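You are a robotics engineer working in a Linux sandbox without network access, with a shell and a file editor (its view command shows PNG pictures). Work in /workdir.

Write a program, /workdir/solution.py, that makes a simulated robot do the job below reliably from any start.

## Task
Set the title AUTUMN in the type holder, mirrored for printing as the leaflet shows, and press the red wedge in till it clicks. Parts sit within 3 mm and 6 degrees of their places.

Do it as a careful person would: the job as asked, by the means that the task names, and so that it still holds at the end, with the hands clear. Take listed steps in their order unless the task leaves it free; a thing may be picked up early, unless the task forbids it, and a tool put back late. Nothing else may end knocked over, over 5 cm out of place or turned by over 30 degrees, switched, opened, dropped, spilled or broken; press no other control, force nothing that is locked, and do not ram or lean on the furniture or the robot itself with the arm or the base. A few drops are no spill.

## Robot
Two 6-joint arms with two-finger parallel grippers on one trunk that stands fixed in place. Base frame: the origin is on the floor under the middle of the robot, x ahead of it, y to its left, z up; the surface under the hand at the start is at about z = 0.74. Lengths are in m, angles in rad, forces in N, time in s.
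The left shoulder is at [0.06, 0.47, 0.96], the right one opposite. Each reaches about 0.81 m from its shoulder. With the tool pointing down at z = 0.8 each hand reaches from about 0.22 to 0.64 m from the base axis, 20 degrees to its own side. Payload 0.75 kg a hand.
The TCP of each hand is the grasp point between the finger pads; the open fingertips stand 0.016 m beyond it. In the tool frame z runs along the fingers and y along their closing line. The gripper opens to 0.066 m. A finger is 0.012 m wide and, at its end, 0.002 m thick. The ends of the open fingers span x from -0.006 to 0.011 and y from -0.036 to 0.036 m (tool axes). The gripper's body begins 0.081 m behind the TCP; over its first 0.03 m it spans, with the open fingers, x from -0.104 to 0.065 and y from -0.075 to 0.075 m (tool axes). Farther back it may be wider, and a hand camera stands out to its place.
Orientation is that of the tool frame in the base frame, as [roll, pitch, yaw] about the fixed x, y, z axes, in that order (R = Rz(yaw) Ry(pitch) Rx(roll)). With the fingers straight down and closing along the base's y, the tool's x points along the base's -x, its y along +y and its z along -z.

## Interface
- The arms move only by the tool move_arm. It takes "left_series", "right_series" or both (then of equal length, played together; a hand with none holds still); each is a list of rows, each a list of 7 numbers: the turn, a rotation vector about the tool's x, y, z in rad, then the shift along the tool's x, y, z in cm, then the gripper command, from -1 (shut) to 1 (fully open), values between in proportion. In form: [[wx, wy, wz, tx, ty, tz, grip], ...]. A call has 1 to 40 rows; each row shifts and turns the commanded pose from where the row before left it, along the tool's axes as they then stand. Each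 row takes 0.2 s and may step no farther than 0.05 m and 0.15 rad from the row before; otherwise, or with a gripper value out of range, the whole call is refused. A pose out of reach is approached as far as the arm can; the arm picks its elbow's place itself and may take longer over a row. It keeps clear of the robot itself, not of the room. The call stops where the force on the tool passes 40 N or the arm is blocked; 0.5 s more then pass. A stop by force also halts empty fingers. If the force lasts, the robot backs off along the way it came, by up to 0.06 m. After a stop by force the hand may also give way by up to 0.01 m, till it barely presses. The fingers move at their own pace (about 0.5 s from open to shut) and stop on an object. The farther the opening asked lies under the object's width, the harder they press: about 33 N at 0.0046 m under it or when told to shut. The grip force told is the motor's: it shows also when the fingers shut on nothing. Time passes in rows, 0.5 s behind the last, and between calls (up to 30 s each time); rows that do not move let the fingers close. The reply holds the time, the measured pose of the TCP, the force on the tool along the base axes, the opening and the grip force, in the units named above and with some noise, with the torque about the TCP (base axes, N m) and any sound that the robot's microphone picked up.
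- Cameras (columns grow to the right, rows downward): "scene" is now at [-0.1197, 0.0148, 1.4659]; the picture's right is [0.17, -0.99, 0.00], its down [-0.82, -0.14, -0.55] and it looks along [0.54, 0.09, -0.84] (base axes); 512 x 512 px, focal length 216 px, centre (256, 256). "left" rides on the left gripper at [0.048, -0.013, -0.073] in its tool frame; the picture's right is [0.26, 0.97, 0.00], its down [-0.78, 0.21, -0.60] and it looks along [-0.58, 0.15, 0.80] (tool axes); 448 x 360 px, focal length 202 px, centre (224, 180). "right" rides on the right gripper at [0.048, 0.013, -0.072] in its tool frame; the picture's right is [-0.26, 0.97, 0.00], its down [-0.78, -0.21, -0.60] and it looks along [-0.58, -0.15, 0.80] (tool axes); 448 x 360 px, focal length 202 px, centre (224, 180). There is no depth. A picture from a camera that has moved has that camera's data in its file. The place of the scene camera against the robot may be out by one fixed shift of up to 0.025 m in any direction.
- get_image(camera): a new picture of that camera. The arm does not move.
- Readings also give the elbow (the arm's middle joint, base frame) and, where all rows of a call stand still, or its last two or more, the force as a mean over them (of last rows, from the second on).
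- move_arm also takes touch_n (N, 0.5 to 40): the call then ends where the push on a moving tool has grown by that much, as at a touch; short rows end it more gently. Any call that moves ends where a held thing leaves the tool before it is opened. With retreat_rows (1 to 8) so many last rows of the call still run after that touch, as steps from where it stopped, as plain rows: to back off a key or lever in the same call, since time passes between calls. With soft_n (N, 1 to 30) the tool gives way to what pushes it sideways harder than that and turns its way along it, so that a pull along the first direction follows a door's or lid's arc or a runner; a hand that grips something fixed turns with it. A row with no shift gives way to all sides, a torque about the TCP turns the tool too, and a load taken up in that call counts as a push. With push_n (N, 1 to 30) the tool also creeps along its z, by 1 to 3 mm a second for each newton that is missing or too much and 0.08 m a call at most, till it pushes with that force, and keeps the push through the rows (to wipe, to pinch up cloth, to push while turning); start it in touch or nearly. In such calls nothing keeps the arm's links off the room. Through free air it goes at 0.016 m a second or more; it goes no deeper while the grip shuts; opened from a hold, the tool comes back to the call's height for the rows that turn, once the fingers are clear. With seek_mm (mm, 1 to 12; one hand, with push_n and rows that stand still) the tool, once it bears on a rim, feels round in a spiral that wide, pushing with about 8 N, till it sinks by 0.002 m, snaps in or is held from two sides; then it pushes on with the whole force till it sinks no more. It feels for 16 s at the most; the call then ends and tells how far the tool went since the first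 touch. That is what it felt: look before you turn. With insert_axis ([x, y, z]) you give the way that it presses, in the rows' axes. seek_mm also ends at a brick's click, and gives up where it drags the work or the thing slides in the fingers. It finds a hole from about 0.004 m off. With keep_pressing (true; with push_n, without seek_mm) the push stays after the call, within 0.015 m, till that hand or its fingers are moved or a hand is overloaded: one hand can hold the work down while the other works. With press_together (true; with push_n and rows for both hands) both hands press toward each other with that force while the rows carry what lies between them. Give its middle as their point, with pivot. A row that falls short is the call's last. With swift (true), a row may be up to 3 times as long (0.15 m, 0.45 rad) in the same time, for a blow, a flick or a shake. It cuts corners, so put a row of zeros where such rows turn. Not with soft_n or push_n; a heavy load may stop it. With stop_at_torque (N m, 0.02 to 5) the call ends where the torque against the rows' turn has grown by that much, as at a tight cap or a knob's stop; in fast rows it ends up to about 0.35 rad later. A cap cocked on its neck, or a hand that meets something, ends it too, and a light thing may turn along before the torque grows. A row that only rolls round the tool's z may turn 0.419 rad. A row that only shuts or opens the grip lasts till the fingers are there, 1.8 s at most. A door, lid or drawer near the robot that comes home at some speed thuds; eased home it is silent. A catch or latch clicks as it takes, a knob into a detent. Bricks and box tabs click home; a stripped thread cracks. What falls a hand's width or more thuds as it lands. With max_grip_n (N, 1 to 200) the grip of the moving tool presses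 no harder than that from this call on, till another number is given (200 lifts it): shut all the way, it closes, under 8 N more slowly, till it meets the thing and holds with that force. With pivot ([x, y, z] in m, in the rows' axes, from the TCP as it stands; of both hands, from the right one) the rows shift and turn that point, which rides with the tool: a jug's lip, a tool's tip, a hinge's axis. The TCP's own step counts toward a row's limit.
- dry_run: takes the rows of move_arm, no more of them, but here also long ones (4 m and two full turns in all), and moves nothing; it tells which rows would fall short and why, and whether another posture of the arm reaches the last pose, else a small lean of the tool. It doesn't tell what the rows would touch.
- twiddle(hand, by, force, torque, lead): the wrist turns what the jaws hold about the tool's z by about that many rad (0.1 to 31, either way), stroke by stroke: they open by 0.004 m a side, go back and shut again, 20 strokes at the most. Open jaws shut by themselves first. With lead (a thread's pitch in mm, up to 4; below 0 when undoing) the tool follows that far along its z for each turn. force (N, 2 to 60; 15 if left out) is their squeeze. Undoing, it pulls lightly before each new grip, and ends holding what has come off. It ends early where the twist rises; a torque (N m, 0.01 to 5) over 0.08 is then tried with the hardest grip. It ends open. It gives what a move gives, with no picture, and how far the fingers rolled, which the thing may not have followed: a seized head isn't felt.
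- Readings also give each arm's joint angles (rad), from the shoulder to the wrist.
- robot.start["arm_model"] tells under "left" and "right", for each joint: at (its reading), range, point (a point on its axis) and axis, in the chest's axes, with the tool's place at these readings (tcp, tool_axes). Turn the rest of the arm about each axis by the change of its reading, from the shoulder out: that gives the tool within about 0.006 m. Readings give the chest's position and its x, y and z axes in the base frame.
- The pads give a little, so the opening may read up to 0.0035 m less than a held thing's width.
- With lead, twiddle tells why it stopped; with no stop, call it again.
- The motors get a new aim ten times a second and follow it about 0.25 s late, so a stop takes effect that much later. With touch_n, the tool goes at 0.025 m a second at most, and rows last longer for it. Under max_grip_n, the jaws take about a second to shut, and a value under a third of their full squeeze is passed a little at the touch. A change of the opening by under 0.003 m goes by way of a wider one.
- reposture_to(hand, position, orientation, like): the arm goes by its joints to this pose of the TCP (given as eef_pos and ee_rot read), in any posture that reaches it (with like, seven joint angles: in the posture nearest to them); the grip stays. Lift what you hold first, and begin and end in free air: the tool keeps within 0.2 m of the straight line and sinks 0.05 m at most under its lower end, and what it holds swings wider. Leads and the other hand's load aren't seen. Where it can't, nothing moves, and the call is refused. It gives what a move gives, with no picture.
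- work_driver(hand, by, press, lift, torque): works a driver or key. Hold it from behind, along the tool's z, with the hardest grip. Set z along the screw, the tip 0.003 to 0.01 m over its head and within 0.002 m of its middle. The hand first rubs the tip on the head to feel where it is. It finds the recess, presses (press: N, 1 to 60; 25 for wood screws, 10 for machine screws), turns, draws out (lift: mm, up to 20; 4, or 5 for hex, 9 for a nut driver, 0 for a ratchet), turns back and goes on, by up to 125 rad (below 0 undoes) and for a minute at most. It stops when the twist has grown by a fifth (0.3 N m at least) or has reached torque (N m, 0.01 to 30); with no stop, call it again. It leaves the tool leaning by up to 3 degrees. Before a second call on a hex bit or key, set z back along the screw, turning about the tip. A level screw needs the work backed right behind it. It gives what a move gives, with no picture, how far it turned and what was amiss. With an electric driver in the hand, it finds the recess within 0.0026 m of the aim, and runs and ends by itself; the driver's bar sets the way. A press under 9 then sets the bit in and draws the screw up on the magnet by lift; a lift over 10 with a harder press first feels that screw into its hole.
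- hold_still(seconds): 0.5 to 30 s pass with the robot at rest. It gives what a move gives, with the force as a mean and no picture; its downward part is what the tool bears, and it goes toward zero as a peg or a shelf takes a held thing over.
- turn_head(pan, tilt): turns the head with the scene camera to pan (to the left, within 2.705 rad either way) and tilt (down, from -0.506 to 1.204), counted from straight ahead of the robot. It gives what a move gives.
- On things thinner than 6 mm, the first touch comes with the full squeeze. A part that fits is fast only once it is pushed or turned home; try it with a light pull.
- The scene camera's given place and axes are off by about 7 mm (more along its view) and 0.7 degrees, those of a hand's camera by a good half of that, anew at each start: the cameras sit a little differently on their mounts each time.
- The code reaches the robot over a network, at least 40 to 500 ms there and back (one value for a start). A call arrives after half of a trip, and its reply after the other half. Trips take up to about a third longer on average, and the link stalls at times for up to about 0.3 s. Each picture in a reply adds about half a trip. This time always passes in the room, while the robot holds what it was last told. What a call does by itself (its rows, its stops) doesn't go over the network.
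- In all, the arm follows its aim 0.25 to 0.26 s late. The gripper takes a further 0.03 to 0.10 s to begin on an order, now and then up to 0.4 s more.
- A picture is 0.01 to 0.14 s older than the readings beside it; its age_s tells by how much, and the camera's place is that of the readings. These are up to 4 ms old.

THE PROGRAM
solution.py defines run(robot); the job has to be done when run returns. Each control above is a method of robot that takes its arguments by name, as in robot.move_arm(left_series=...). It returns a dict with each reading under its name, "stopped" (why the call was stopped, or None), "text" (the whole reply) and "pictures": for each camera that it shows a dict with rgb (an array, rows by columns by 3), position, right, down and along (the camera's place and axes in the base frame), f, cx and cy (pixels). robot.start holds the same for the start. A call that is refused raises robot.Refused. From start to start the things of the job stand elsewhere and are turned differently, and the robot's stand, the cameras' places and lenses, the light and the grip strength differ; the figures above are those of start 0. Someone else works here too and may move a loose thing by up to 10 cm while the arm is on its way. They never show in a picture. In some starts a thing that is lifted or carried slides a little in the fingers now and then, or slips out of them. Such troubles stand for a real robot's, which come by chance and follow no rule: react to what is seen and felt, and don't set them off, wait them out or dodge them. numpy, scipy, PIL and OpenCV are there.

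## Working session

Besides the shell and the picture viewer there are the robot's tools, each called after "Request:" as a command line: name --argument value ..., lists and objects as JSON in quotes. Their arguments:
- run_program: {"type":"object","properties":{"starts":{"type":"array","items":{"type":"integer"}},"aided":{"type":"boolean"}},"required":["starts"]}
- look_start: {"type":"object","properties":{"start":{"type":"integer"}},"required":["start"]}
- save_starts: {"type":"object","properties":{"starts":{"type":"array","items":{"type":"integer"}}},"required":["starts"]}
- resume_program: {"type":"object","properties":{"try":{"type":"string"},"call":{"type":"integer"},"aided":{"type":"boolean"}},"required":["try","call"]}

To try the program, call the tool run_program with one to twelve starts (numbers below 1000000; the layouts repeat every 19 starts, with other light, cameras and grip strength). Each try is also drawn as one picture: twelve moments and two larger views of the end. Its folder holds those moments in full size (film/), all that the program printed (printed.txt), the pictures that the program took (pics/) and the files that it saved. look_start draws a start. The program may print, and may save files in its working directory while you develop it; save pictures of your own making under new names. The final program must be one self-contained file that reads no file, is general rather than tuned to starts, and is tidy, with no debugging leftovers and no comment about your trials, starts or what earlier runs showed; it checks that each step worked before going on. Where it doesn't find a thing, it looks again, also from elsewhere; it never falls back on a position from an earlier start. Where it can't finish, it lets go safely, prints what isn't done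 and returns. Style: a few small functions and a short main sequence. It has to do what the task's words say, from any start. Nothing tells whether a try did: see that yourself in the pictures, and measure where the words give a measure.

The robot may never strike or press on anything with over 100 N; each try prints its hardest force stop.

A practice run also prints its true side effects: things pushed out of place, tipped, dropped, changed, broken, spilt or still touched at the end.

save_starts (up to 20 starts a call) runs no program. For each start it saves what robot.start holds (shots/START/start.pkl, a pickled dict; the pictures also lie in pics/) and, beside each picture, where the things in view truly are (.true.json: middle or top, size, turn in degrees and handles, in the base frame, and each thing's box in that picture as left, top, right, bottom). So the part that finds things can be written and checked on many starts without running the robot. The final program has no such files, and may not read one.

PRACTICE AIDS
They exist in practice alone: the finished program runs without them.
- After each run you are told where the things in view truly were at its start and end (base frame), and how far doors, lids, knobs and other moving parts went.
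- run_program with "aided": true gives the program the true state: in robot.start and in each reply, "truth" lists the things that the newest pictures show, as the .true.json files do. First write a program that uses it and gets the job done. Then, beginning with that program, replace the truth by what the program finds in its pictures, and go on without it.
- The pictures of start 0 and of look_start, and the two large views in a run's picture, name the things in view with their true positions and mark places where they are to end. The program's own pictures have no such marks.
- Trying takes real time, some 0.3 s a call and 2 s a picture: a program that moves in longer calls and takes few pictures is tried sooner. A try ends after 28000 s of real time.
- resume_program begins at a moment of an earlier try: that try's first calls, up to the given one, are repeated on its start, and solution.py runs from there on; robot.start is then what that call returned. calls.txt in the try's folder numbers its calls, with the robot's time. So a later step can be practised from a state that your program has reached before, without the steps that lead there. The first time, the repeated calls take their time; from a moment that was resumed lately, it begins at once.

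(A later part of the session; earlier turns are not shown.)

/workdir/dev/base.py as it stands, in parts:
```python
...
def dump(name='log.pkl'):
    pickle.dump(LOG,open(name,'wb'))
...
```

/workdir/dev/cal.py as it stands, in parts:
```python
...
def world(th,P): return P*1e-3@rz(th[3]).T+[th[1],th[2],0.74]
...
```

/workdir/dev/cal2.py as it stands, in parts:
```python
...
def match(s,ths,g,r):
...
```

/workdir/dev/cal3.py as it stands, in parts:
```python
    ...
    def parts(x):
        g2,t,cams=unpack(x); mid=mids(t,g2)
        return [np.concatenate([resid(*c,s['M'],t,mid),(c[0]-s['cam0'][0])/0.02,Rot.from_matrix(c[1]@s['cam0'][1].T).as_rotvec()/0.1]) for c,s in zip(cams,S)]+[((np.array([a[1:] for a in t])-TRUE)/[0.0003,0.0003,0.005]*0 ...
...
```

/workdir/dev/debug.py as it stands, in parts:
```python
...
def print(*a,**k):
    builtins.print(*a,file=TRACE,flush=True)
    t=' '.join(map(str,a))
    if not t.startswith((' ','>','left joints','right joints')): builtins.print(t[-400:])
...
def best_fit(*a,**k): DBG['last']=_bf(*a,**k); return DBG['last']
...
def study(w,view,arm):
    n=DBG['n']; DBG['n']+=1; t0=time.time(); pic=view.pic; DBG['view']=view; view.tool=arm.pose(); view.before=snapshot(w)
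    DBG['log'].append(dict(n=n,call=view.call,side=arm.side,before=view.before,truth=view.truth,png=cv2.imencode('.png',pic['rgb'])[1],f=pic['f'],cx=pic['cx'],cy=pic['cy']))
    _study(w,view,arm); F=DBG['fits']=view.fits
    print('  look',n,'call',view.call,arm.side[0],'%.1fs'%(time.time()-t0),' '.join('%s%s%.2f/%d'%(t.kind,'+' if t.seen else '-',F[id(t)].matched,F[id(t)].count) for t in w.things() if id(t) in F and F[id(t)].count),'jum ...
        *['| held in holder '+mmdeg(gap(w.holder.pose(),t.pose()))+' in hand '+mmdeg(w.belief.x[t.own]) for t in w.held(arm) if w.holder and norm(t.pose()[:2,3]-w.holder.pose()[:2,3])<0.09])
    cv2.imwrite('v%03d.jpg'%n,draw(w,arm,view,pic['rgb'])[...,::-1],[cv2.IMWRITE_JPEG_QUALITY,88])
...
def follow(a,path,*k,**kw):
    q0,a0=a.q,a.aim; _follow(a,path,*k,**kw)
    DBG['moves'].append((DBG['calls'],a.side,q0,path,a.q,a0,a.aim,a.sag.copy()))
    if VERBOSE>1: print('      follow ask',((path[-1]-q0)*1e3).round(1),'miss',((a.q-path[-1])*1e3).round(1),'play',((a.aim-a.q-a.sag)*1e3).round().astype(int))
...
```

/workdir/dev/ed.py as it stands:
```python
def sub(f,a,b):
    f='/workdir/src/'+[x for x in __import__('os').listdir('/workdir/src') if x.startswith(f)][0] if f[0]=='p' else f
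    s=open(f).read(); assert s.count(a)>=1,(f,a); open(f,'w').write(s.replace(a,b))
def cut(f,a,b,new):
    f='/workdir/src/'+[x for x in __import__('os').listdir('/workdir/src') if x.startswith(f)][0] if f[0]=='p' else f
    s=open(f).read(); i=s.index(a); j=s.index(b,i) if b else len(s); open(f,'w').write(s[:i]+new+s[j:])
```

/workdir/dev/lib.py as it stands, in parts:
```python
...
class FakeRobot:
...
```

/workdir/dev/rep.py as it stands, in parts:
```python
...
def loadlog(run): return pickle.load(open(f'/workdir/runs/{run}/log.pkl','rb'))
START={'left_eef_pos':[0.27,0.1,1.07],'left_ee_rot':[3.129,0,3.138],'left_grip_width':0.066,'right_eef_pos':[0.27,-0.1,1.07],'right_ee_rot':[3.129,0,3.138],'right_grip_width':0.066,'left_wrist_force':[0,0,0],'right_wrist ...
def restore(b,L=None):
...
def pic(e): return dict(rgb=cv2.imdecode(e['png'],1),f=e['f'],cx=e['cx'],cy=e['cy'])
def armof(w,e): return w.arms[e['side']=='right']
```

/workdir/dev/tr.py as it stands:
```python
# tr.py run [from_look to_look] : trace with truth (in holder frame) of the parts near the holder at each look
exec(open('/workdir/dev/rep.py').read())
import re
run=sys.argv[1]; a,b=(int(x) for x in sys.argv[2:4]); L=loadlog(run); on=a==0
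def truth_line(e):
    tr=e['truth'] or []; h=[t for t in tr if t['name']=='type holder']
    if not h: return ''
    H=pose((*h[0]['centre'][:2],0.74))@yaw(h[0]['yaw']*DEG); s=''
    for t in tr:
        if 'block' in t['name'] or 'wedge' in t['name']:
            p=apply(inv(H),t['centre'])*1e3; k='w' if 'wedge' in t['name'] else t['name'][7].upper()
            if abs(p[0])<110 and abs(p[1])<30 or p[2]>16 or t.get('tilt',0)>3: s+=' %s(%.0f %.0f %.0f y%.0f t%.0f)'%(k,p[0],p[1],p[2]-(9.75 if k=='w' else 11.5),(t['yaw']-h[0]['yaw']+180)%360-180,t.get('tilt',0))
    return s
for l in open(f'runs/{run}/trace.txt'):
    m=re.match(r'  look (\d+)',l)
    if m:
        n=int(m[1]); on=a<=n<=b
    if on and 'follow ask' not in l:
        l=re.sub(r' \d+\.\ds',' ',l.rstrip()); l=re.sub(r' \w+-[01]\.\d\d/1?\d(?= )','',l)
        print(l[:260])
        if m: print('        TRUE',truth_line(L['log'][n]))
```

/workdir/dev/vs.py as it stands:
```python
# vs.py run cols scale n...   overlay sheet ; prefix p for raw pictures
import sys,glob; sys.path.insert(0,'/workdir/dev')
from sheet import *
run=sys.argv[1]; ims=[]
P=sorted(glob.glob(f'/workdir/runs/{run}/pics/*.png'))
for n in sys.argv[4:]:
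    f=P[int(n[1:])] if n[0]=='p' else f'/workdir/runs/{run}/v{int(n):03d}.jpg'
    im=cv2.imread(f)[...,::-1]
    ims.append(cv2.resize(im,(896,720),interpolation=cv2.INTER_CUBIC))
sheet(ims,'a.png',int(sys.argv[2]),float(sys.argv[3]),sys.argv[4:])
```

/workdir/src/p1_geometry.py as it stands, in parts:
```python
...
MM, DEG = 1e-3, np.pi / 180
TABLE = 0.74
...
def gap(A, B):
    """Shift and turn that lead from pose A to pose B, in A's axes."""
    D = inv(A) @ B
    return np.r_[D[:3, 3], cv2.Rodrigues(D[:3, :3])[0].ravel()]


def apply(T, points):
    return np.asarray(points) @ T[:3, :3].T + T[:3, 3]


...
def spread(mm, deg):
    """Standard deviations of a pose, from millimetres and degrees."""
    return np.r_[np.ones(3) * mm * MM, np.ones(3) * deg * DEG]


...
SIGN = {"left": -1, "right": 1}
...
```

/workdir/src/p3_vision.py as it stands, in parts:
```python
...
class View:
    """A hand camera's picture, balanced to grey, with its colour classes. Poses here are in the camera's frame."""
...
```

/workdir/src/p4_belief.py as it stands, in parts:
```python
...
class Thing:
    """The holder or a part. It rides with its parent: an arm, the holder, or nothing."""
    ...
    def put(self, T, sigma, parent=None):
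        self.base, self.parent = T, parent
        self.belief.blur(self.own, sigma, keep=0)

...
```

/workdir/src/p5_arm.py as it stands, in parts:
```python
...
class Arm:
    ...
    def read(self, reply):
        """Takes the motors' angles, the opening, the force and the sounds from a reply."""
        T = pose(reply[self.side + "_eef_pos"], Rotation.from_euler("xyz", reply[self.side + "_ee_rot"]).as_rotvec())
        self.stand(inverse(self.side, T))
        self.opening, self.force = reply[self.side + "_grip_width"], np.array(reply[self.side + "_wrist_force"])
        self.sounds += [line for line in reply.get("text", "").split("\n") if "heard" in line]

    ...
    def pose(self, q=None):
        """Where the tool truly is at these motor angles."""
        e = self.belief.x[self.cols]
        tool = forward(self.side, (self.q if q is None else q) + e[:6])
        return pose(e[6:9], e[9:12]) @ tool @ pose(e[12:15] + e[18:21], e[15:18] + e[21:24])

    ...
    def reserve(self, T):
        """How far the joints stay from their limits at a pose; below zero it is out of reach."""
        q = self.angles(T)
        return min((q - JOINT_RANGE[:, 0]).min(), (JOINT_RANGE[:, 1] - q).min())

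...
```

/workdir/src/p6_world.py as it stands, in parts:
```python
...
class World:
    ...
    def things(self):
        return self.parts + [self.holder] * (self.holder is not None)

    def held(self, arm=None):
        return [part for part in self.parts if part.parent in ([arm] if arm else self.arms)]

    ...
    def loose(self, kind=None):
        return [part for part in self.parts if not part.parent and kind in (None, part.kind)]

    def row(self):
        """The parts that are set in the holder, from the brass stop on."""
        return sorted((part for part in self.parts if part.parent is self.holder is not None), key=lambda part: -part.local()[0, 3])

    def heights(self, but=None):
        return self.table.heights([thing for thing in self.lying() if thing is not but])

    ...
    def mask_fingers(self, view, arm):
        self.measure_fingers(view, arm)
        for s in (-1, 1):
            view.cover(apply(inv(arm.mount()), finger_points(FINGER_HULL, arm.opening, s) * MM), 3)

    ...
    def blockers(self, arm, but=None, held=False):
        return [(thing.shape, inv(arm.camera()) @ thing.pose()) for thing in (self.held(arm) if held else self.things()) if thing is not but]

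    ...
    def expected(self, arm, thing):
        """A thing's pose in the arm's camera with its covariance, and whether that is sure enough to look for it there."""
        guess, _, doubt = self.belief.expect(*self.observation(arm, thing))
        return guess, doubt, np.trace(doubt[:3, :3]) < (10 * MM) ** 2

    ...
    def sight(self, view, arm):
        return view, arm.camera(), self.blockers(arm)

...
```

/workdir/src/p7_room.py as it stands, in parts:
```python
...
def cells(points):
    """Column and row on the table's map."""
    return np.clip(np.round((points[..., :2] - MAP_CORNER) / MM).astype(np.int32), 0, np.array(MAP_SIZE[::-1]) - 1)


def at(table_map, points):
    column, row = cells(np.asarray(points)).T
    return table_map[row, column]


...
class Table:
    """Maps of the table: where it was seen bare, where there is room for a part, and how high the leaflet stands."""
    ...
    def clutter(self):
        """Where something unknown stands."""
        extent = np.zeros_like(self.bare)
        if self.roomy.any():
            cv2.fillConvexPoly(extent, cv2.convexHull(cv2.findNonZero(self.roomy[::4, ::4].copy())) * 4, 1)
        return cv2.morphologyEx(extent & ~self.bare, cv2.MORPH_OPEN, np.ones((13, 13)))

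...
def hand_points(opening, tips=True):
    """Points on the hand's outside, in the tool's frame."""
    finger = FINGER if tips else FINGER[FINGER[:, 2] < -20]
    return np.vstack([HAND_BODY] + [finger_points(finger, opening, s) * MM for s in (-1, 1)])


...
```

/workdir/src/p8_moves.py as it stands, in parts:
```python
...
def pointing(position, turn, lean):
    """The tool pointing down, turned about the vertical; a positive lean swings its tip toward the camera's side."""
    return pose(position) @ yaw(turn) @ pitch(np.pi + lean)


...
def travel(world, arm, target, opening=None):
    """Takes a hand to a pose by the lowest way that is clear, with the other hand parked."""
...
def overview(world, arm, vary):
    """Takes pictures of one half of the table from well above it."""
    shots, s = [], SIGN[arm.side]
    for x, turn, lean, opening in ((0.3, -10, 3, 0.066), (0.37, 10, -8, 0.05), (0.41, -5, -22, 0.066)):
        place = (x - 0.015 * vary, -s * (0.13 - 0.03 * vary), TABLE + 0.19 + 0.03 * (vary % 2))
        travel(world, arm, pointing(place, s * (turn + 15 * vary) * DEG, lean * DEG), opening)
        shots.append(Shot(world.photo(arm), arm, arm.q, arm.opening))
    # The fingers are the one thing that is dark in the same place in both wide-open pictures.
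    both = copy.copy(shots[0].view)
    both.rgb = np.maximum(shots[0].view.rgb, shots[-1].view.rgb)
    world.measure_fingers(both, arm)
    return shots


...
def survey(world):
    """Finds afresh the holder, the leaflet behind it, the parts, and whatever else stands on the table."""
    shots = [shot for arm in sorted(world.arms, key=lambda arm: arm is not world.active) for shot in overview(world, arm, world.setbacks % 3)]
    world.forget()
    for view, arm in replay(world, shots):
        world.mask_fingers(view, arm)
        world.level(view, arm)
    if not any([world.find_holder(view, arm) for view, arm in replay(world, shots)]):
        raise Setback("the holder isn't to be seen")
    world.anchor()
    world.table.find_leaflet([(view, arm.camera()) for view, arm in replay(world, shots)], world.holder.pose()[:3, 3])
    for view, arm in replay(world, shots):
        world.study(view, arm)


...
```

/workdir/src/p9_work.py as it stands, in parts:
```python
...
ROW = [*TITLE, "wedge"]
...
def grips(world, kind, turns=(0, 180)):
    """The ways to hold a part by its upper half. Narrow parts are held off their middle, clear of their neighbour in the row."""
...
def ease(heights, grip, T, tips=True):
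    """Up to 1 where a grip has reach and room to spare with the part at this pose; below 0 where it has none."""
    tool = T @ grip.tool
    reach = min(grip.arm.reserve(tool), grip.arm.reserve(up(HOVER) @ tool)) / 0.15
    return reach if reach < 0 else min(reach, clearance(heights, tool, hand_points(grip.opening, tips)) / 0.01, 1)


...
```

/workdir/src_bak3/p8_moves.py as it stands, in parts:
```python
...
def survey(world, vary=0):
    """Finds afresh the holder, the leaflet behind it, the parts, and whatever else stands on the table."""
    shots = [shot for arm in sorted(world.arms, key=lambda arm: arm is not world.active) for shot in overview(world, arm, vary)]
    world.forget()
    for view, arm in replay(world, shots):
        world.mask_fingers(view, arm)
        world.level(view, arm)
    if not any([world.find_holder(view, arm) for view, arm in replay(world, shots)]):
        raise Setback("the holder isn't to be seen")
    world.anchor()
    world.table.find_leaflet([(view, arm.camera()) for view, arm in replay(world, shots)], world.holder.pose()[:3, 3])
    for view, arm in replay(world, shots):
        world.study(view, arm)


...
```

View /workdir/pics/a.png

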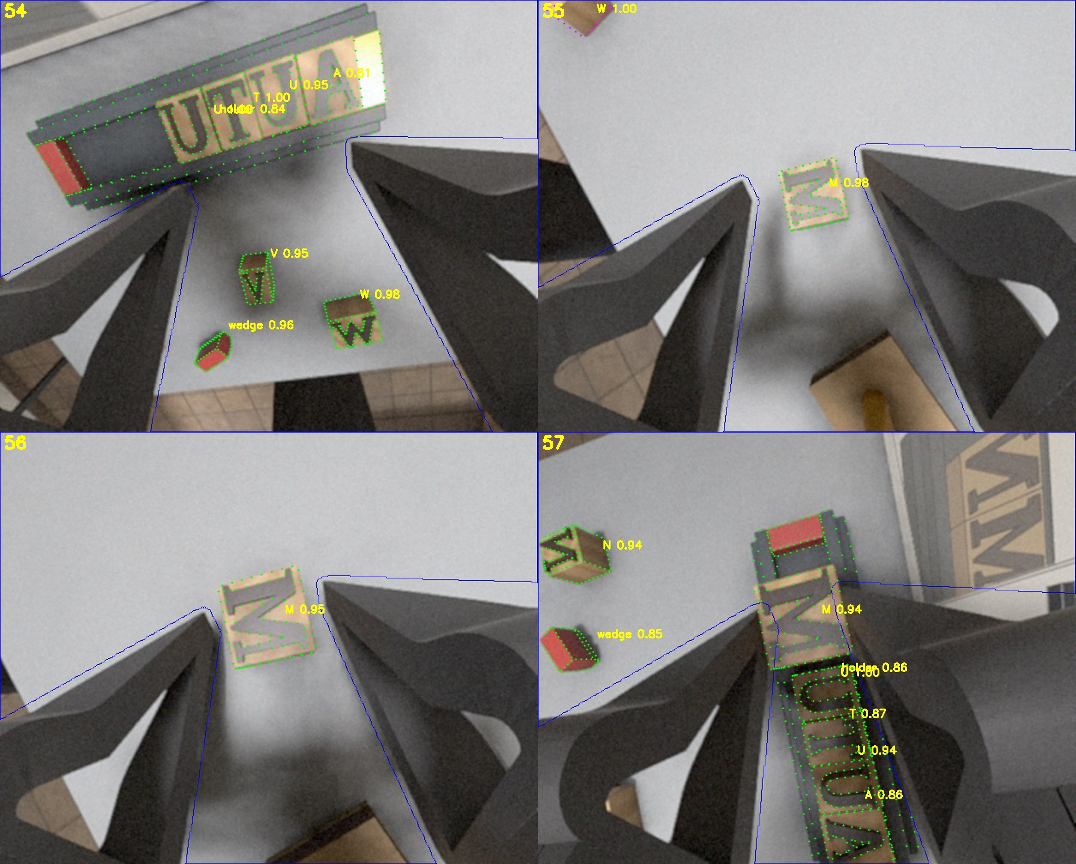

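View /workdir/runs/023_start2013/map.png

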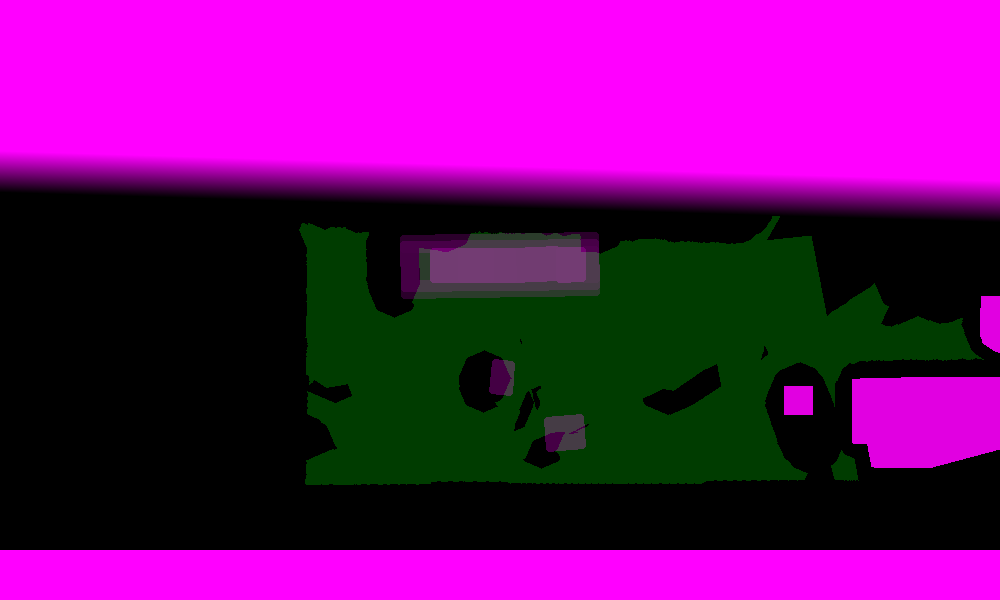

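```bash
cd /workdir; cat > dev/t46.py <<'E'
# rebuilds the map of each logged survey; are the pillars covered? has each part a grip?
exec(open('/workdir/dev/rep.py').read())
import re,os
def surveys(run):
    out=[]; flag=False
    for l in open(f'runs/{run}/trace.txt'):
        if l.startswith('> survey'): flag=True
        m=re.match(r'  look (\d+)',l)
        if m and flag: out.append(int(m[1])); flag=False
    return out
def rebuild(L,n):
    tbl=Table(); tbl.leaflet=L['table']['leaflet'].astype(np.float32)
    for e in L['log'][n:n+6]:
        w=restore(e['before']); w.table=tbl; a=armof(w,e); v=View(pic(e)); w.mask_fingers(v,a); w.study(v,a)
    return w
if __name__=='__main__':
  for run in sys.argv[1:]:
    L=loadlog(run); P=[t['centre'] for e in L['log'][:8] for t in e['truth'] if t['name']=='stove pillar']
    if not P: continue
    P=np.array(max(P,key=lambda c:c[1]))
    for k,n in enumerate(surveys(run)[:3]):
        w=rebuild(L,n); h=[t['centre'] for e in L['log'][n:n+6] for t in e['truth'] if t['name']=='type holder'][0]
        off=w.holder.pose()[:3,3]-h
        pickle.dump((w.table.bare,w.table.roomy,w.table.leaflet.astype(np.float16),[(t.kind,t.pose(),bool(t.parent)) for t in w.things()],P+off,run,n,w.belief.x[w.arms[0].cols],w.belief.x[w.arms[1].cols]),open(f'/tmp/maps/{run}_{k}.pkl','wb'))
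        print(run,k,n,'pillar height in map %.3f'%at(w.heights(),P+off),flush=True)
E
mkdir -p /tmp/maps; (python dev/t46.py $(cd runs; ls -d 023*) > /tmp/a.txt &  python dev/t46.py $(cd runs; ls -d 022* 019*) > /tmp/b.txt; wait); cat /tmp/a.txt /tmp/b.txt | awk '{printf "%s/%s:%s ", substr($1,10),$2,$8} END{print ""}'
```

```text
2008/0:0.075 2008/1:0.075 2008/2:0.000 2009/0:0.075 2009/1:0.075 2009/2:0.075 2010/0:0.075 2010/1:0.075 2010/2:0.000 2011/0:0.075 2011/1:0.075 2011/2:0.075 2012/0:0.075 2012/1:0.075 2012/2:0.000 2013/0:0.075 2013/1:0.075 2013/2:0.000 2014/0:0.075 2014/1:0.075 2014/2:0.075 2015/0:0.075 2015/1:0.075 2015/2:0.000 1022/0:0.075 147768/0:0.075 18998/0:0.075 3/0:0.075 380001/0:0.075 4025/0:0.075 4025/1:0.075 4025/2:0.075 57037/0:0.075 57037/1:0.075 767678/0:0.075 9/0:0.075 2001/0:0.075 2002/0:0.075 2003/0:0.075 2003/1:0.075 2004/0:0.075 2005/0:0.075 2005/1:0.075 2006/0:0.075 2006/1:0.075 2007/0:0.075 2007/1:0.075 4025/0:0.075 
```

```bash
cd /workdir; cat > dev/t47.py <<'E'
exec(open('/workdir/dev/rep.py').read())
def load(f):
    bare,roomy,leaf,things,P,run,n,e0,e1=pickle.load(open(f,'rb')); w=World(FakeRobot(START)); w.table.bare,w.table.roomy,w.table.leaflet=bare,roomy,leaf.astype(np.float32)
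    w.belief.x[w.arms[0].cols]=e0; w.belief.x[w.arms[1].cols]=e1
    for k,T,par in things:
        t=Thing(w.belief,k,T)
        if k=='holder': w.holder=t
        else: w.parts.append(t); t.par=par
    for t in w.parts:
        if t.par: t.put(inv(w.holder.pose())@t.pose(),spread(1,1),w.holder)
    return w,P
if __name__=='__main__':
  tiles=[]
  for r in sys.argv[1:]:
    for k in range(3):
        w,P=load(f'/tmp/maps/023_start{r}_{k}.pkl'); h=np.clip(w.heights()*3000,0,255)
        m=np.dstack([h,w.table.bare*60+w.table.roomy*40,h]).astype(np.uint8); cv2.circle(m,tuple(int(x) for x in cells(P)),8,(0,255,255),-1)
        tiles.append(cv2.resize(np.ascontiguousarray(m[100:1200,180:700].transpose(1,0,2)[::-1,::-1]),None,fx=0.4,fy=0.4,interpolation=cv2.INTER_AREA))
  cv2.imwrite('pics/a.png',np.vstack([np.hstack(tiles[i:i+3]) for i in range(0,len(tiles),3)]))
E
python dev/t47.py 2008 2010 2013 2014 2015
```

```text
(no output)
```

View /workdir/pics/a.png

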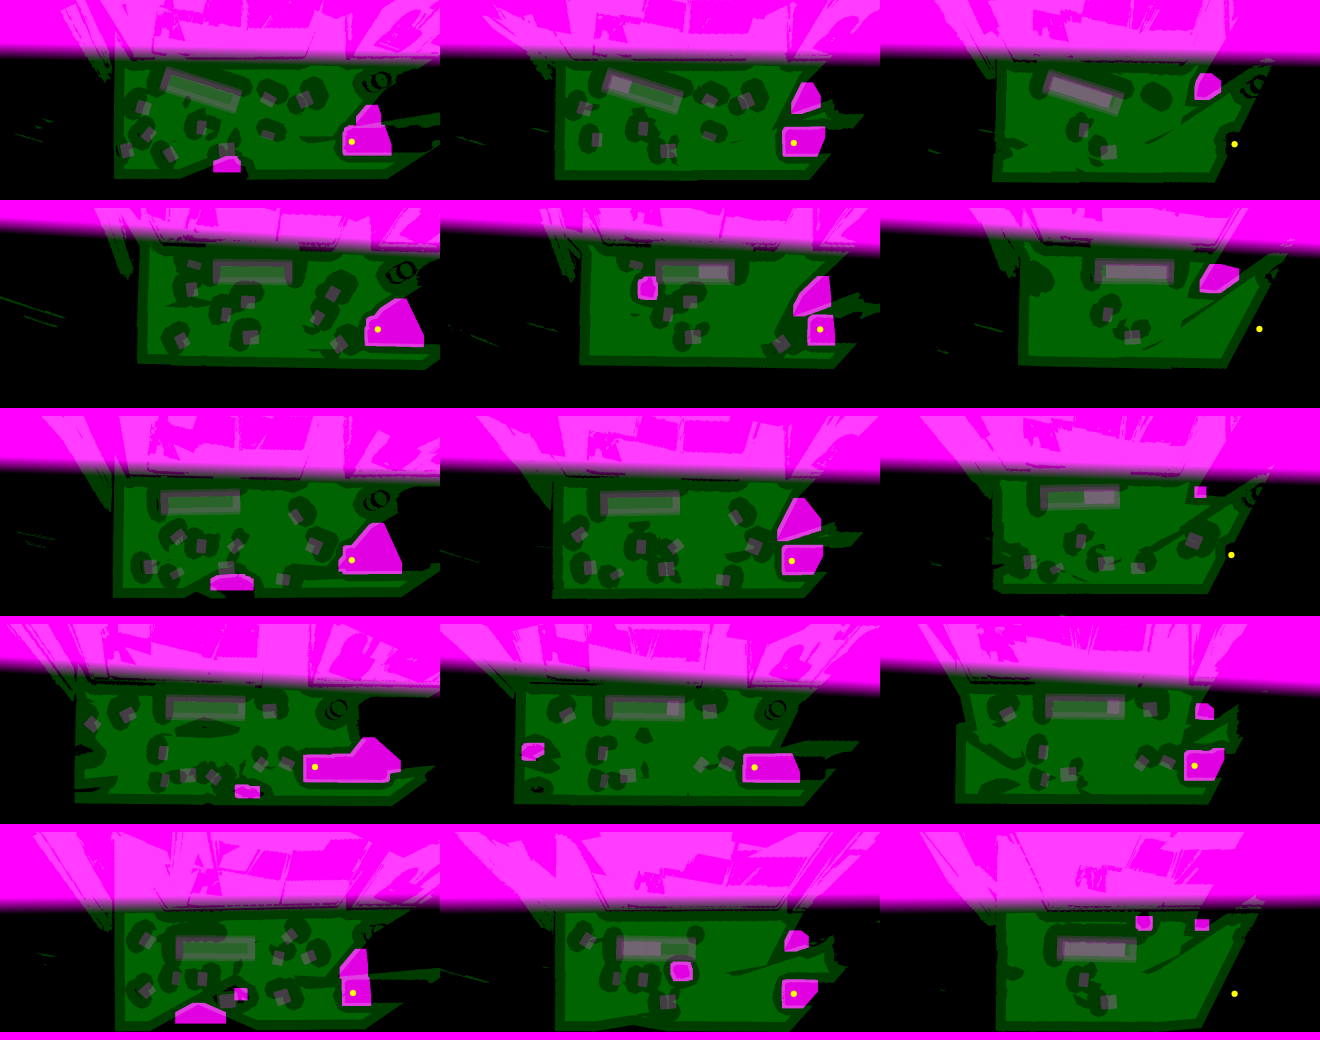

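```bash
cd /workdir; cat > dev/t48.py <<'E'
exec(open('/workdir/dev/t47.py').read().split("if __name__")[0])
import os
res={}
for f in sorted(glob.glob('/tmp/maps/*_[01].pkl')):
    w,P=load(f); w.active=w.arms[0]; s=''
    for kind in 'AUTMN':
        ps=[p for p in w.loose(kind) if p.pose()[1,3]-P[1]<0.17]
        for p in ps:
            keep=w.parts; idx=ROW.index(kind)
            h=w.heights(but=p); n=sum(ease(h,g,p.pose())>0.3 for g in grips(w,kind,(0,90,180,270)))
            s+=' %s(%.2f):%d'%(kind,p.pose()[1,3]-P[1],n)
    if s: print(os.path.basename(f)[9:-4],'%.3f'%at(w.heights(),P),s)
E
python dev/t48.py > /tmp/before.txt
cat > /tmp/e.py <<'E'
exec(open('dev/ed.py').read())
sub('p7','''        """Where something unknown stands."""
        extent = np.zeros_like(self.bare)
        if self.roomy.any():
            cv2.fillConvexPoly(extent, cv2.convexHull(cv2.findNonZero(self.roomy[::4, ::4].copy())) * 4, 1)
''','''        """Where something unknown stands, or may stand: the table goes on to the right, out of sight."""
        extent = np.zeros_like(self.bare)
        if self.roomy.any():
            seen = cv2.findNonZero(self.roomy[::4, ::4].copy()) * 4
            cv2.fillConvexPoly(extent, cv2.convexHull(np.vstack([seen, seen * np.int32([1, 0])])), 1)
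''')
sub('p8','''    """Takes pictures of one half of the table from well above it."""
    shots, s = [], SIGN[arm.side]
''','''    """Takes pictures of one half of the table from well above it; vary (-1 to 1) shifts the places."""
    shots, s = [], SIGN[arm.side]
''')
sub('p8','''        place = (x - 0.015 * vary, -s * (0.13 - 0.03 * vary), TABLE + 0.19 + 0.03 * (vary % 2))
        travel(world, arm, pointing(place, s * (turn + 15 * vary) * DEG, lean * DEG), opening)
''','''        place = (x - 0.015 * abs(vary), -s * (0.13 - 0.03 * vary), TABLE + 0.19 + 0.03 * abs(vary))
        travel(world, arm, pointing(place, s * (turn + 10 * vary) * DEG, lean * DEG), opening)
''')
sub('p8','''overview(world, arm, world.setbacks % 3)]''','''overview(world, arm, vary)]''')
sub('p8','''    shots = [shot for arm in sorted(world.arms''','''    vary = (0, 1, -1)[world.setbacks % 3]
    shots = [shot for arm in sorted(world.arms''')
E
python /tmp/e.py; python dev/t48.py > /tmp/after.txt; paste /tmp/before.txt /tmp/after.txt | cut -c1-200; python - <<'E'
exec(open('/workdir/dev/rep.py').read())
w=World(FakeRobot(START))
for vary in (0,1,-1):
  for arm in w.arms:
    s=SIGN[arm.side]
    print(vary,arm.side,[round(arm.reserve(pointing((x - 0.015 * abs(vary), -s * (0.13 - 0.03 * vary), TABLE + 0.19 + 0.03 * abs(vary)), s * (turn + 10 * vary) * DEG, lean * DEG)),2) for x, turn, lean in ((0.3, -10, 3), (0.37, 10, -8), (0.41, -5, -22))])
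E
```

```text
1022_0 0.075  U(0.11):84 T(0.15):86 M(0.09):48	1022_0 0.075  U(0.11):84 T(0.15):86 M(0.09):48
147768_0 0.075  U(0.08):68	147768_0 0.075  U(0.08):68
380001_0 0.075  U(0.16):48 U(0.11):51	380001_0 0.075  U(0.16):48 U(0.11):51
4025_0 0.075  U(0.12):62 M(0.11):68	4025_0 0.075  U(0.12):62 M(0.11):68
57037_0 0.075  T(0.14):60 M(0.10):84	57037_0 0.075  T(0.14):60 M(0.10):84
57037_1 0.075  T(0.14):60 M(0.10):62	57037_1 0.075  T(0.14):60 M(0.10):62
767678_0 0.075  T(0.05):74 M(0.14):94	767678_0 0.075  T(0.05):74 M(0.14):94
9_0 0.075  U(0.17):74 T(0.15):66	9_0 0.075  U(0.17):74 T(0.15):66
2001_0 0.075  T(0.11):68 M(0.13):88	2001_0 0.075  T(0.11):68 M(0.13):88
2002_0 0.075  U(0.08):64 T(0.16):66	2002_0 0.075  U(0.08):64 T(0.16):66
2003_0 0.075  M(0.12):52	2003_0 0.075  M(0.12):52
2004_0 0.075  U(0.17):38 T(0.16):12	2004_0 0.075  U(0.17):38 T(0.16):12
2005_0 0.075  M(0.09):70	2005_0 0.075  M(0.09):70
2005_1 0.075  M(0.09):68	2005_1 0.075  M(0.09):68
2006_0 0.075  M(0.11):50	2006_0 0.075  M(0.11):50
2006_1 0.075  M(0.11):50	2006_1 0.075  M(0.11):50
2007_0 0.075  U(0.05):52 M(0.12):72	2007_0 0.075  U(0.05):52 M(0.12):72
2007_1 0.075  U(0.13):90 M(0.12):72	2007_1 0.075  U(0.13):90 M(0.12):72
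4025_0 0.075  U(0.12):62 M(0.11):68	4025_0 0.075  U(0.12):62 M(0.11):68
2008_0 0.075  M(0.12):58	2008_0 0.075  M(0.12):58
2008_1 0.075  M(0.12):48	2008_1 0.075  M(0.12):48
2009_0 0.075  U(0.16):68 M(0.15):82	2009_0 0.075  U(0.16):68 M(0.15):82
2009_1 0.075  U(0.16):66 M(0.15):80	2009_1 0.075  U(0.16):66 M(0.15):80
2010_0 0.075  U(0.11):86 T(0.15):86 M(0.10):48	2010_0 0.075  U(0.11):86 T(0.15):86 M(0.10):48
2010_1 0.075  M(0.10):48	2010_1 0.075  M(0.10):48
2011_0 0.075  U(0.13):64 M(0.11):68	2011_0 0.075  U(0.13):64 M(0.11):68
2012_0 0.075  T(0.14):58	2012_0 0.075  T(0.14):58
2012_1 0.075  T(0.14):58	2012_1 0.075  T(0.14):58
2013_0 0.075  T(0.14):56 M(0.09):84	2013_0 0.075  T(0.14):56 M(0.09):84
2013_1 0.075  T(0.14):58 M(0.09):60	2013_1 0.075  T(0.14):58 M(0.09):60
2014_0 0.075  U(0.07):22 T(0.14):44 M(0.11):74	2014_0 0.075  U(0.07):22 T(0.14):44 M(0.11):74
2014_1 0.075  U(0.07):25 T(0.13):62 M(0.11):74	2014_1 0.075  U(0.07):25 T(0.13):62 M(0.11):74
2015_0 0.075  U(0.16):40 U(0.11):54	2015_0 0.075  U(0.16):40 U(0.11):50
0 left [np.float64(0.86), np.float64(0.84), np.float64(0.73)]
0 right [np.float64(0.86), np.float64(0.84), np.float64(0.73)]
1 left [np.float64(0.73), np.float64(0.85), np.float64(0.78)]
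1 right [np.float64(0.73), np.float64(0.85), np.float64(0.78)]
-1 left [np.float64(0.82), np.float64(0.9), np.float64(0.84)]
-1 right [np.float64(0.82), np.float64(0.9), np.float64(0.84)]
```

```bash
cd /workdir; cat > dev/t49.py <<'E'
# nearest approach of the hand (and forearm) to the pillars
exec(open('/workdir/dev/rep.py').read())
for run in sys.argv[1:]:
    L=loadlog(run); P=[t['centre'] for e in L['log'][:8] for t in e['truth'] if t['name']=='stove pillar']
    if not P: continue
    P=np.array(max(P,key=lambda c:c[1])); w=restore(L['end'])
    h=[t['centre'] for e in L['log'] for t in e['truth'] if t['name']=='type holder'][-1]; P=P+w.holder.pose()[:3,3]-h
    tops=np.array([(P[0],P[1]-d,z) for d,t in ((0,.801),(.046,.801),(.092,.801),(.138,.81)) for z in np.linspace(0.75,t,6)])
    pts=hand_points(0.05); pts=np.vstack([pts,(pts[:,None]+pts[None,::5]).reshape(-1,3)[::3]/2]); out=[]
    for (c,side,q0,path,q,a0,a1,sag) in L['moves']:
        if side=='left': continue
        a=w.arms[1]; best=1
        for s,e in zip([q0]+path,path):
            for qq in np.linspace(s,e,int(norm(e-s)/0.06)+2):
                T=a.pose(qq)
                if norm(T[:3,3]-P)<0.25: best=min(best,norm(apply(T,pts)[:,None]-tops,axis=2).min()-0.006)
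        out.append((best,c))
    print(run,[(int(b*1e3),c) for b,c in sorted(out)[:4]],flush=True)
E
python dev/t49.py $(cd runs; ls -d 019* 022* 023*); python dev/tr.py 023_start2009 16 19 | cut -c1-230; python dev/tr.py 023_start2009 30 33 | cut -c1-230;  python dev/vs.py 023_start2009 3 0.5 17 18 19 31 32 33
```

```text
019_start1022 [(37, 164), (38, 161), (44, 160), (44, 159)]
019_start147768 [(53, 140), (53, 142), (54, 144), (62, 139)]
019_start18998 [(99, 63), (101, 64), (101, 65), (101, 61)]
019_start3 [(116, 97), (116, 101), (120, 96), (121, 95)]
019_start380001 [(71, 115), (71, 114), (72, 118), (83, 113)]
019_start4025 [(7, 338), (7, 341), (49, 343), (57, 216)]
019_start57037 [(36, 198), (37, 201), (38, 197), (43, 27)]
019_start767678 [(30, 95), (31, 99), (31, 96), (39, 94)]
019_start9 [(39, 83), (40, 82), (41, 81), (42, 86)]
022_start2001 [(57, 81), (67, 84), (69, 88), (73, 83)]
022_start2002 [(78, 89), (78, 121), (78, 118), (78, 86)]
022_start2003 [(81, 191), (81, 195), (85, 76), (85, 73)]
022_start2004 [(121, 149), (136, 283), (136, 163), (137, 15)]
022_start2005 [(25, 234), (26, 232), (27, 231), (27, 235)]
022_start2006 [(43, 208), (43, 206), (44, 205), (44, 210)]
022_start2007 [(50, 108), (53, 106), (65, 109), (68, 125)]
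022_start4025 [(49, 174), (49, 175), (50, 172), (50, 171)]
023_start2008 [(76, 207), (77, 209), (77, 210), (77, 212)]
023_start2009 [(74, 471), (75, 466), (75, 467), (76, 462)]
023_start2010 [(29, 299), (30, 295), (30, 294), (30, 296)]
023_start2011 [(24, 229), (25, 225), (39, 224), (47, 222)]
023_start2012 [(82, 233), (83, 231), (83, 235), (83, 228)]
023_start2013 [(-5, 215), (-4, 216), (-4, 213), (-3, 220)]
023_start2014 [(106, 213), (106, 330), (106, 105), (106, 211)]
023_start2015 [(70, 111), (70, 110), (71, 113), (72, 109)]
  look 16 call 53 l  A+0.84/77 V+1.00/30 U+0.95/38 holder+0.90/160 jump [-1.0 1.8 1.4 -0.3 -0.1 -0.4] | held in holder [64.1 -2.6 54.6 0.3 -5.7 1.2] in hand [1.6 -0.0 -1.4 0.3 5.7 -0.0]
        TRUE  A(63 -1 55 y2 t0)
> set_part call 53  A
    settle 2  from [-0.1 -2.6 12.6 0.3 -5.7 1.2] to [0.2 0.2 -1.2 1.4 -0.1 -0.5] F [-6.2  4.3  0.9]
  look 17 call 56 l  A+0.81/77 M+0.97/28 U+0.95/38 holder+0.78/164 jump [-0.1 -0.1 0.2 -0.0 -0.1 -0.0] | held in holder [64.2 0.4 40.8 1.4 -0.0 -0.6] in hand [1.6 -0.0 -1.5 0.4 5.7 0.0]
        TRUE  A(64 2 41 y0 t6)
    settle 6 FAIL from [-0.0 0.4 13.5 1.4 -0.0 -0.6] to [2.5 -1.6 0.0 1.7 -0.6 0.1] F [ 2.2 -1.6  1.3]
  look 18 call 63 l  A+0.82/76 M+0.98/22 U+0.91/38 holder+0.71/178 jump [0.0 0.1 0.0 -0.1 0.1 -0.0] | held in holder [66.9 -1.7 27.4 1.6 -0.8 0.1] in hand [1.7 -0.0 -1.6 0.3 5.8 -0.0]
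        TRUE  A(66 -1 28 y1 t5)
    settle 6 FAIL from [2.7 -1.7 2.1 1.6 -0.8 0.1] to [-0.2 -0.1 -0.1 1.8 -0.6 -0.4] F [-7.1  4.6  2.1]
    settle 3 FAIL from [-0.2 -0.1 5.9 1.8 -0.6 -0.4] to [1.5 0.5 -2.4 1.6 -0.2 -0.2] F [12.9 -8.7 -5. ]
  look 19 call 73 l  A+0.71/65 M+0.95/28 U+0.92/37 holder-0.60/188 jump [-0.0 0.1 -0.0 -0.0 -0.0 -0.1] | held in holder [65.6 0.4 16.9 1.6 -0.4 -0.0] in hand [1.6 -0.0 -1.6 0.3 6.0 -0.1]
        TRUE  A(65 1 17 y1 t6)
  SETBACK in set_part : the A and the holder don't both show where they should
Setback: the A and the holder don't both show where they should.
> recover call 73
> survey call 74
  look 30 call 108 l  N+1.00/42 V+1.00/62 W+0.92/93 A+0.83/71 holder+0.96/125 jump [1.4 -1.0 0.9 0.4 0.1 -0.1] | held in holder [60.0 3.3 47.8 0.6 0.9 0.4] in hand [0.9 -0.0 0.3 0.2 0.8 0.2]
        TRUE  A(60 4 47 y0 t0)
> set_part call 108  A
    settle 1  from [-4.2 3.3 5.8 0.6 0.9 0.4] to [-1.6 -0.6 0.6 -0.4 0.3 0.6] F [-3.5  0.6  2.2]
  look 31 call 110 l  V+1.00/62 W+0.90/72 A+0.81/71 holder+0.96/121 jump [0.0 -0.2 -0.1 0.0 -0.0 -0.0] | held in holder [62.6 -0.7 42.6 -0.6 -0.1 0.9] in hand [0.8 -0.1 0.4 0.4 0.4 0.1]
        TRUE  A(62 0 42 y0 t1)
    settle 2  from [-1.6 -0.7 15.3 -0.6 -0.1 0.9] to [0.6 0.1 -0.8 -0.9 -0.6 0.1] F [-13.1   6.7   2.9]
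  look 32 call 113 l  V+0.95/62 W+0.92/21 A+0.83/71 holder+0.64/108 jump [0.0 -0.2 0.1 -0.0 -0.1 0.0] | held in holder [64.7 0.0 26.5 -1.0 -0.9 0.1] in hand [0.7 -0.1 0.3 0.6 0.2 0.2]
        TRUE  A(64 1 26 y-1 t1)
    settle 0  from [0.5 0.0 1.2 -1.0 -0.9 0.1] to [0.5 0.0 1.2 -1.0 -0.9 0.1] F [-13.1   6.7   2.9]
    settle 1  from [0.5 0.0 7.2 -1.0 -0.9 0.1] to [0.4 -0.2 -0.8 -0.8 -0.1 0.3] F [-10.1   4.9   1.7]
  look 33 call 115 l  V+0.97/62 A+0.84/71 holder-0.55/101 jump [-0.0 -0.0 -0.1 -0.0 0.0 -0.0] | held in holder [64.7 -0.3 18.6 -0.8 -0.2 0.3] in hand [0.7 -0.1 0.2 0.6 -0.0 0.2]
        TRUE  A(64 1 18 y0 t1)
  SETBACK in set_part : the A and the holder don't both show where they should
Setback: the A and the holder don't both show where they should.
> recover call 115
> survey call 116
```

View /workdir/pics/a.png

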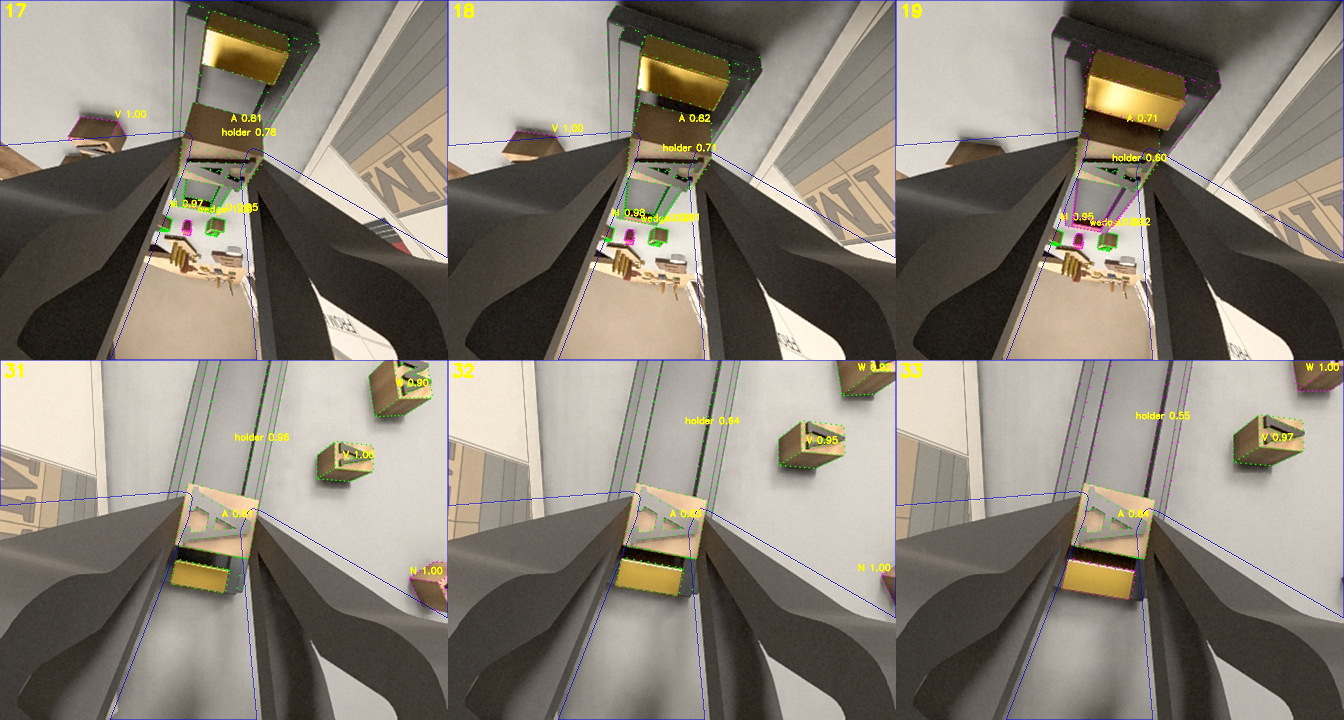

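```bash
cd /workdir; cat > dev/t50.py <<'E'
# holder's match at entry looks: as believed, and with the belief shifted
exec(open('/workdir/dev/rep.py').read())
rng=np.random.default_rng(0); good=[];bad=[]
for run in sys.argv[1:]:
    L=loadlog(run)
    for e in L['log']:
        w=restore(e['before']); a=armof(w,e); h=w.held(a)
        if not h or not w.holder or len(w.row())>0: continue
        g=gap(w.holder.pose(),h[0].pose())
        if abs(g[1])>0.004 or g[2]>0.046 or abs(g[0])>0.09: continue
        v=View(pic(e)); w.mask_fingers(v,a); w.follow(v,a,h[0])
        guess,doubt,sure=w.expected(a,w.holder)
        f=best_fit(v,w.holder.shape,guess,doubt,w.blockers(a,w.holder)); good.append(f.matched)
        for k in range(6):
            s=np.r_[rng.choice([-1,1])*rng.uniform(0.01,0.08),0,0] if k<3 else np.r_[rng.normal(0,0.03,2),0]
            if norm(s)<0.01: continue
            f=best_fit(v,w.holder.shape,guess@pose(s),doubt,w.blockers(a,w.holder))
            if f.count>12: bad.append(f.matched)
print(len(good),np.sort(good)[:15].round(2)); print(len(bad),np.sort(bad)[::-1][:25].round(2))
E
python dev/t50.py $(cd runs; ls -d 019* 022* 023* 021*)
```

```text
97 [0.64 0.67 0.69 0.71 0.77 0.77 0.78 0.78 0.78 0.78 0.78 0.79 0.79 0.79 0.79]
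564 [1.   0.99 0.98 0.98 0.97 0.97 0.97 0.96 0.94 0.94 0.94 0.94 0.93 0.93 0.93 0.93 0.91 0.91 0.91 0.91 0.91 0.91 0.91 0.91 0.9 ]
```

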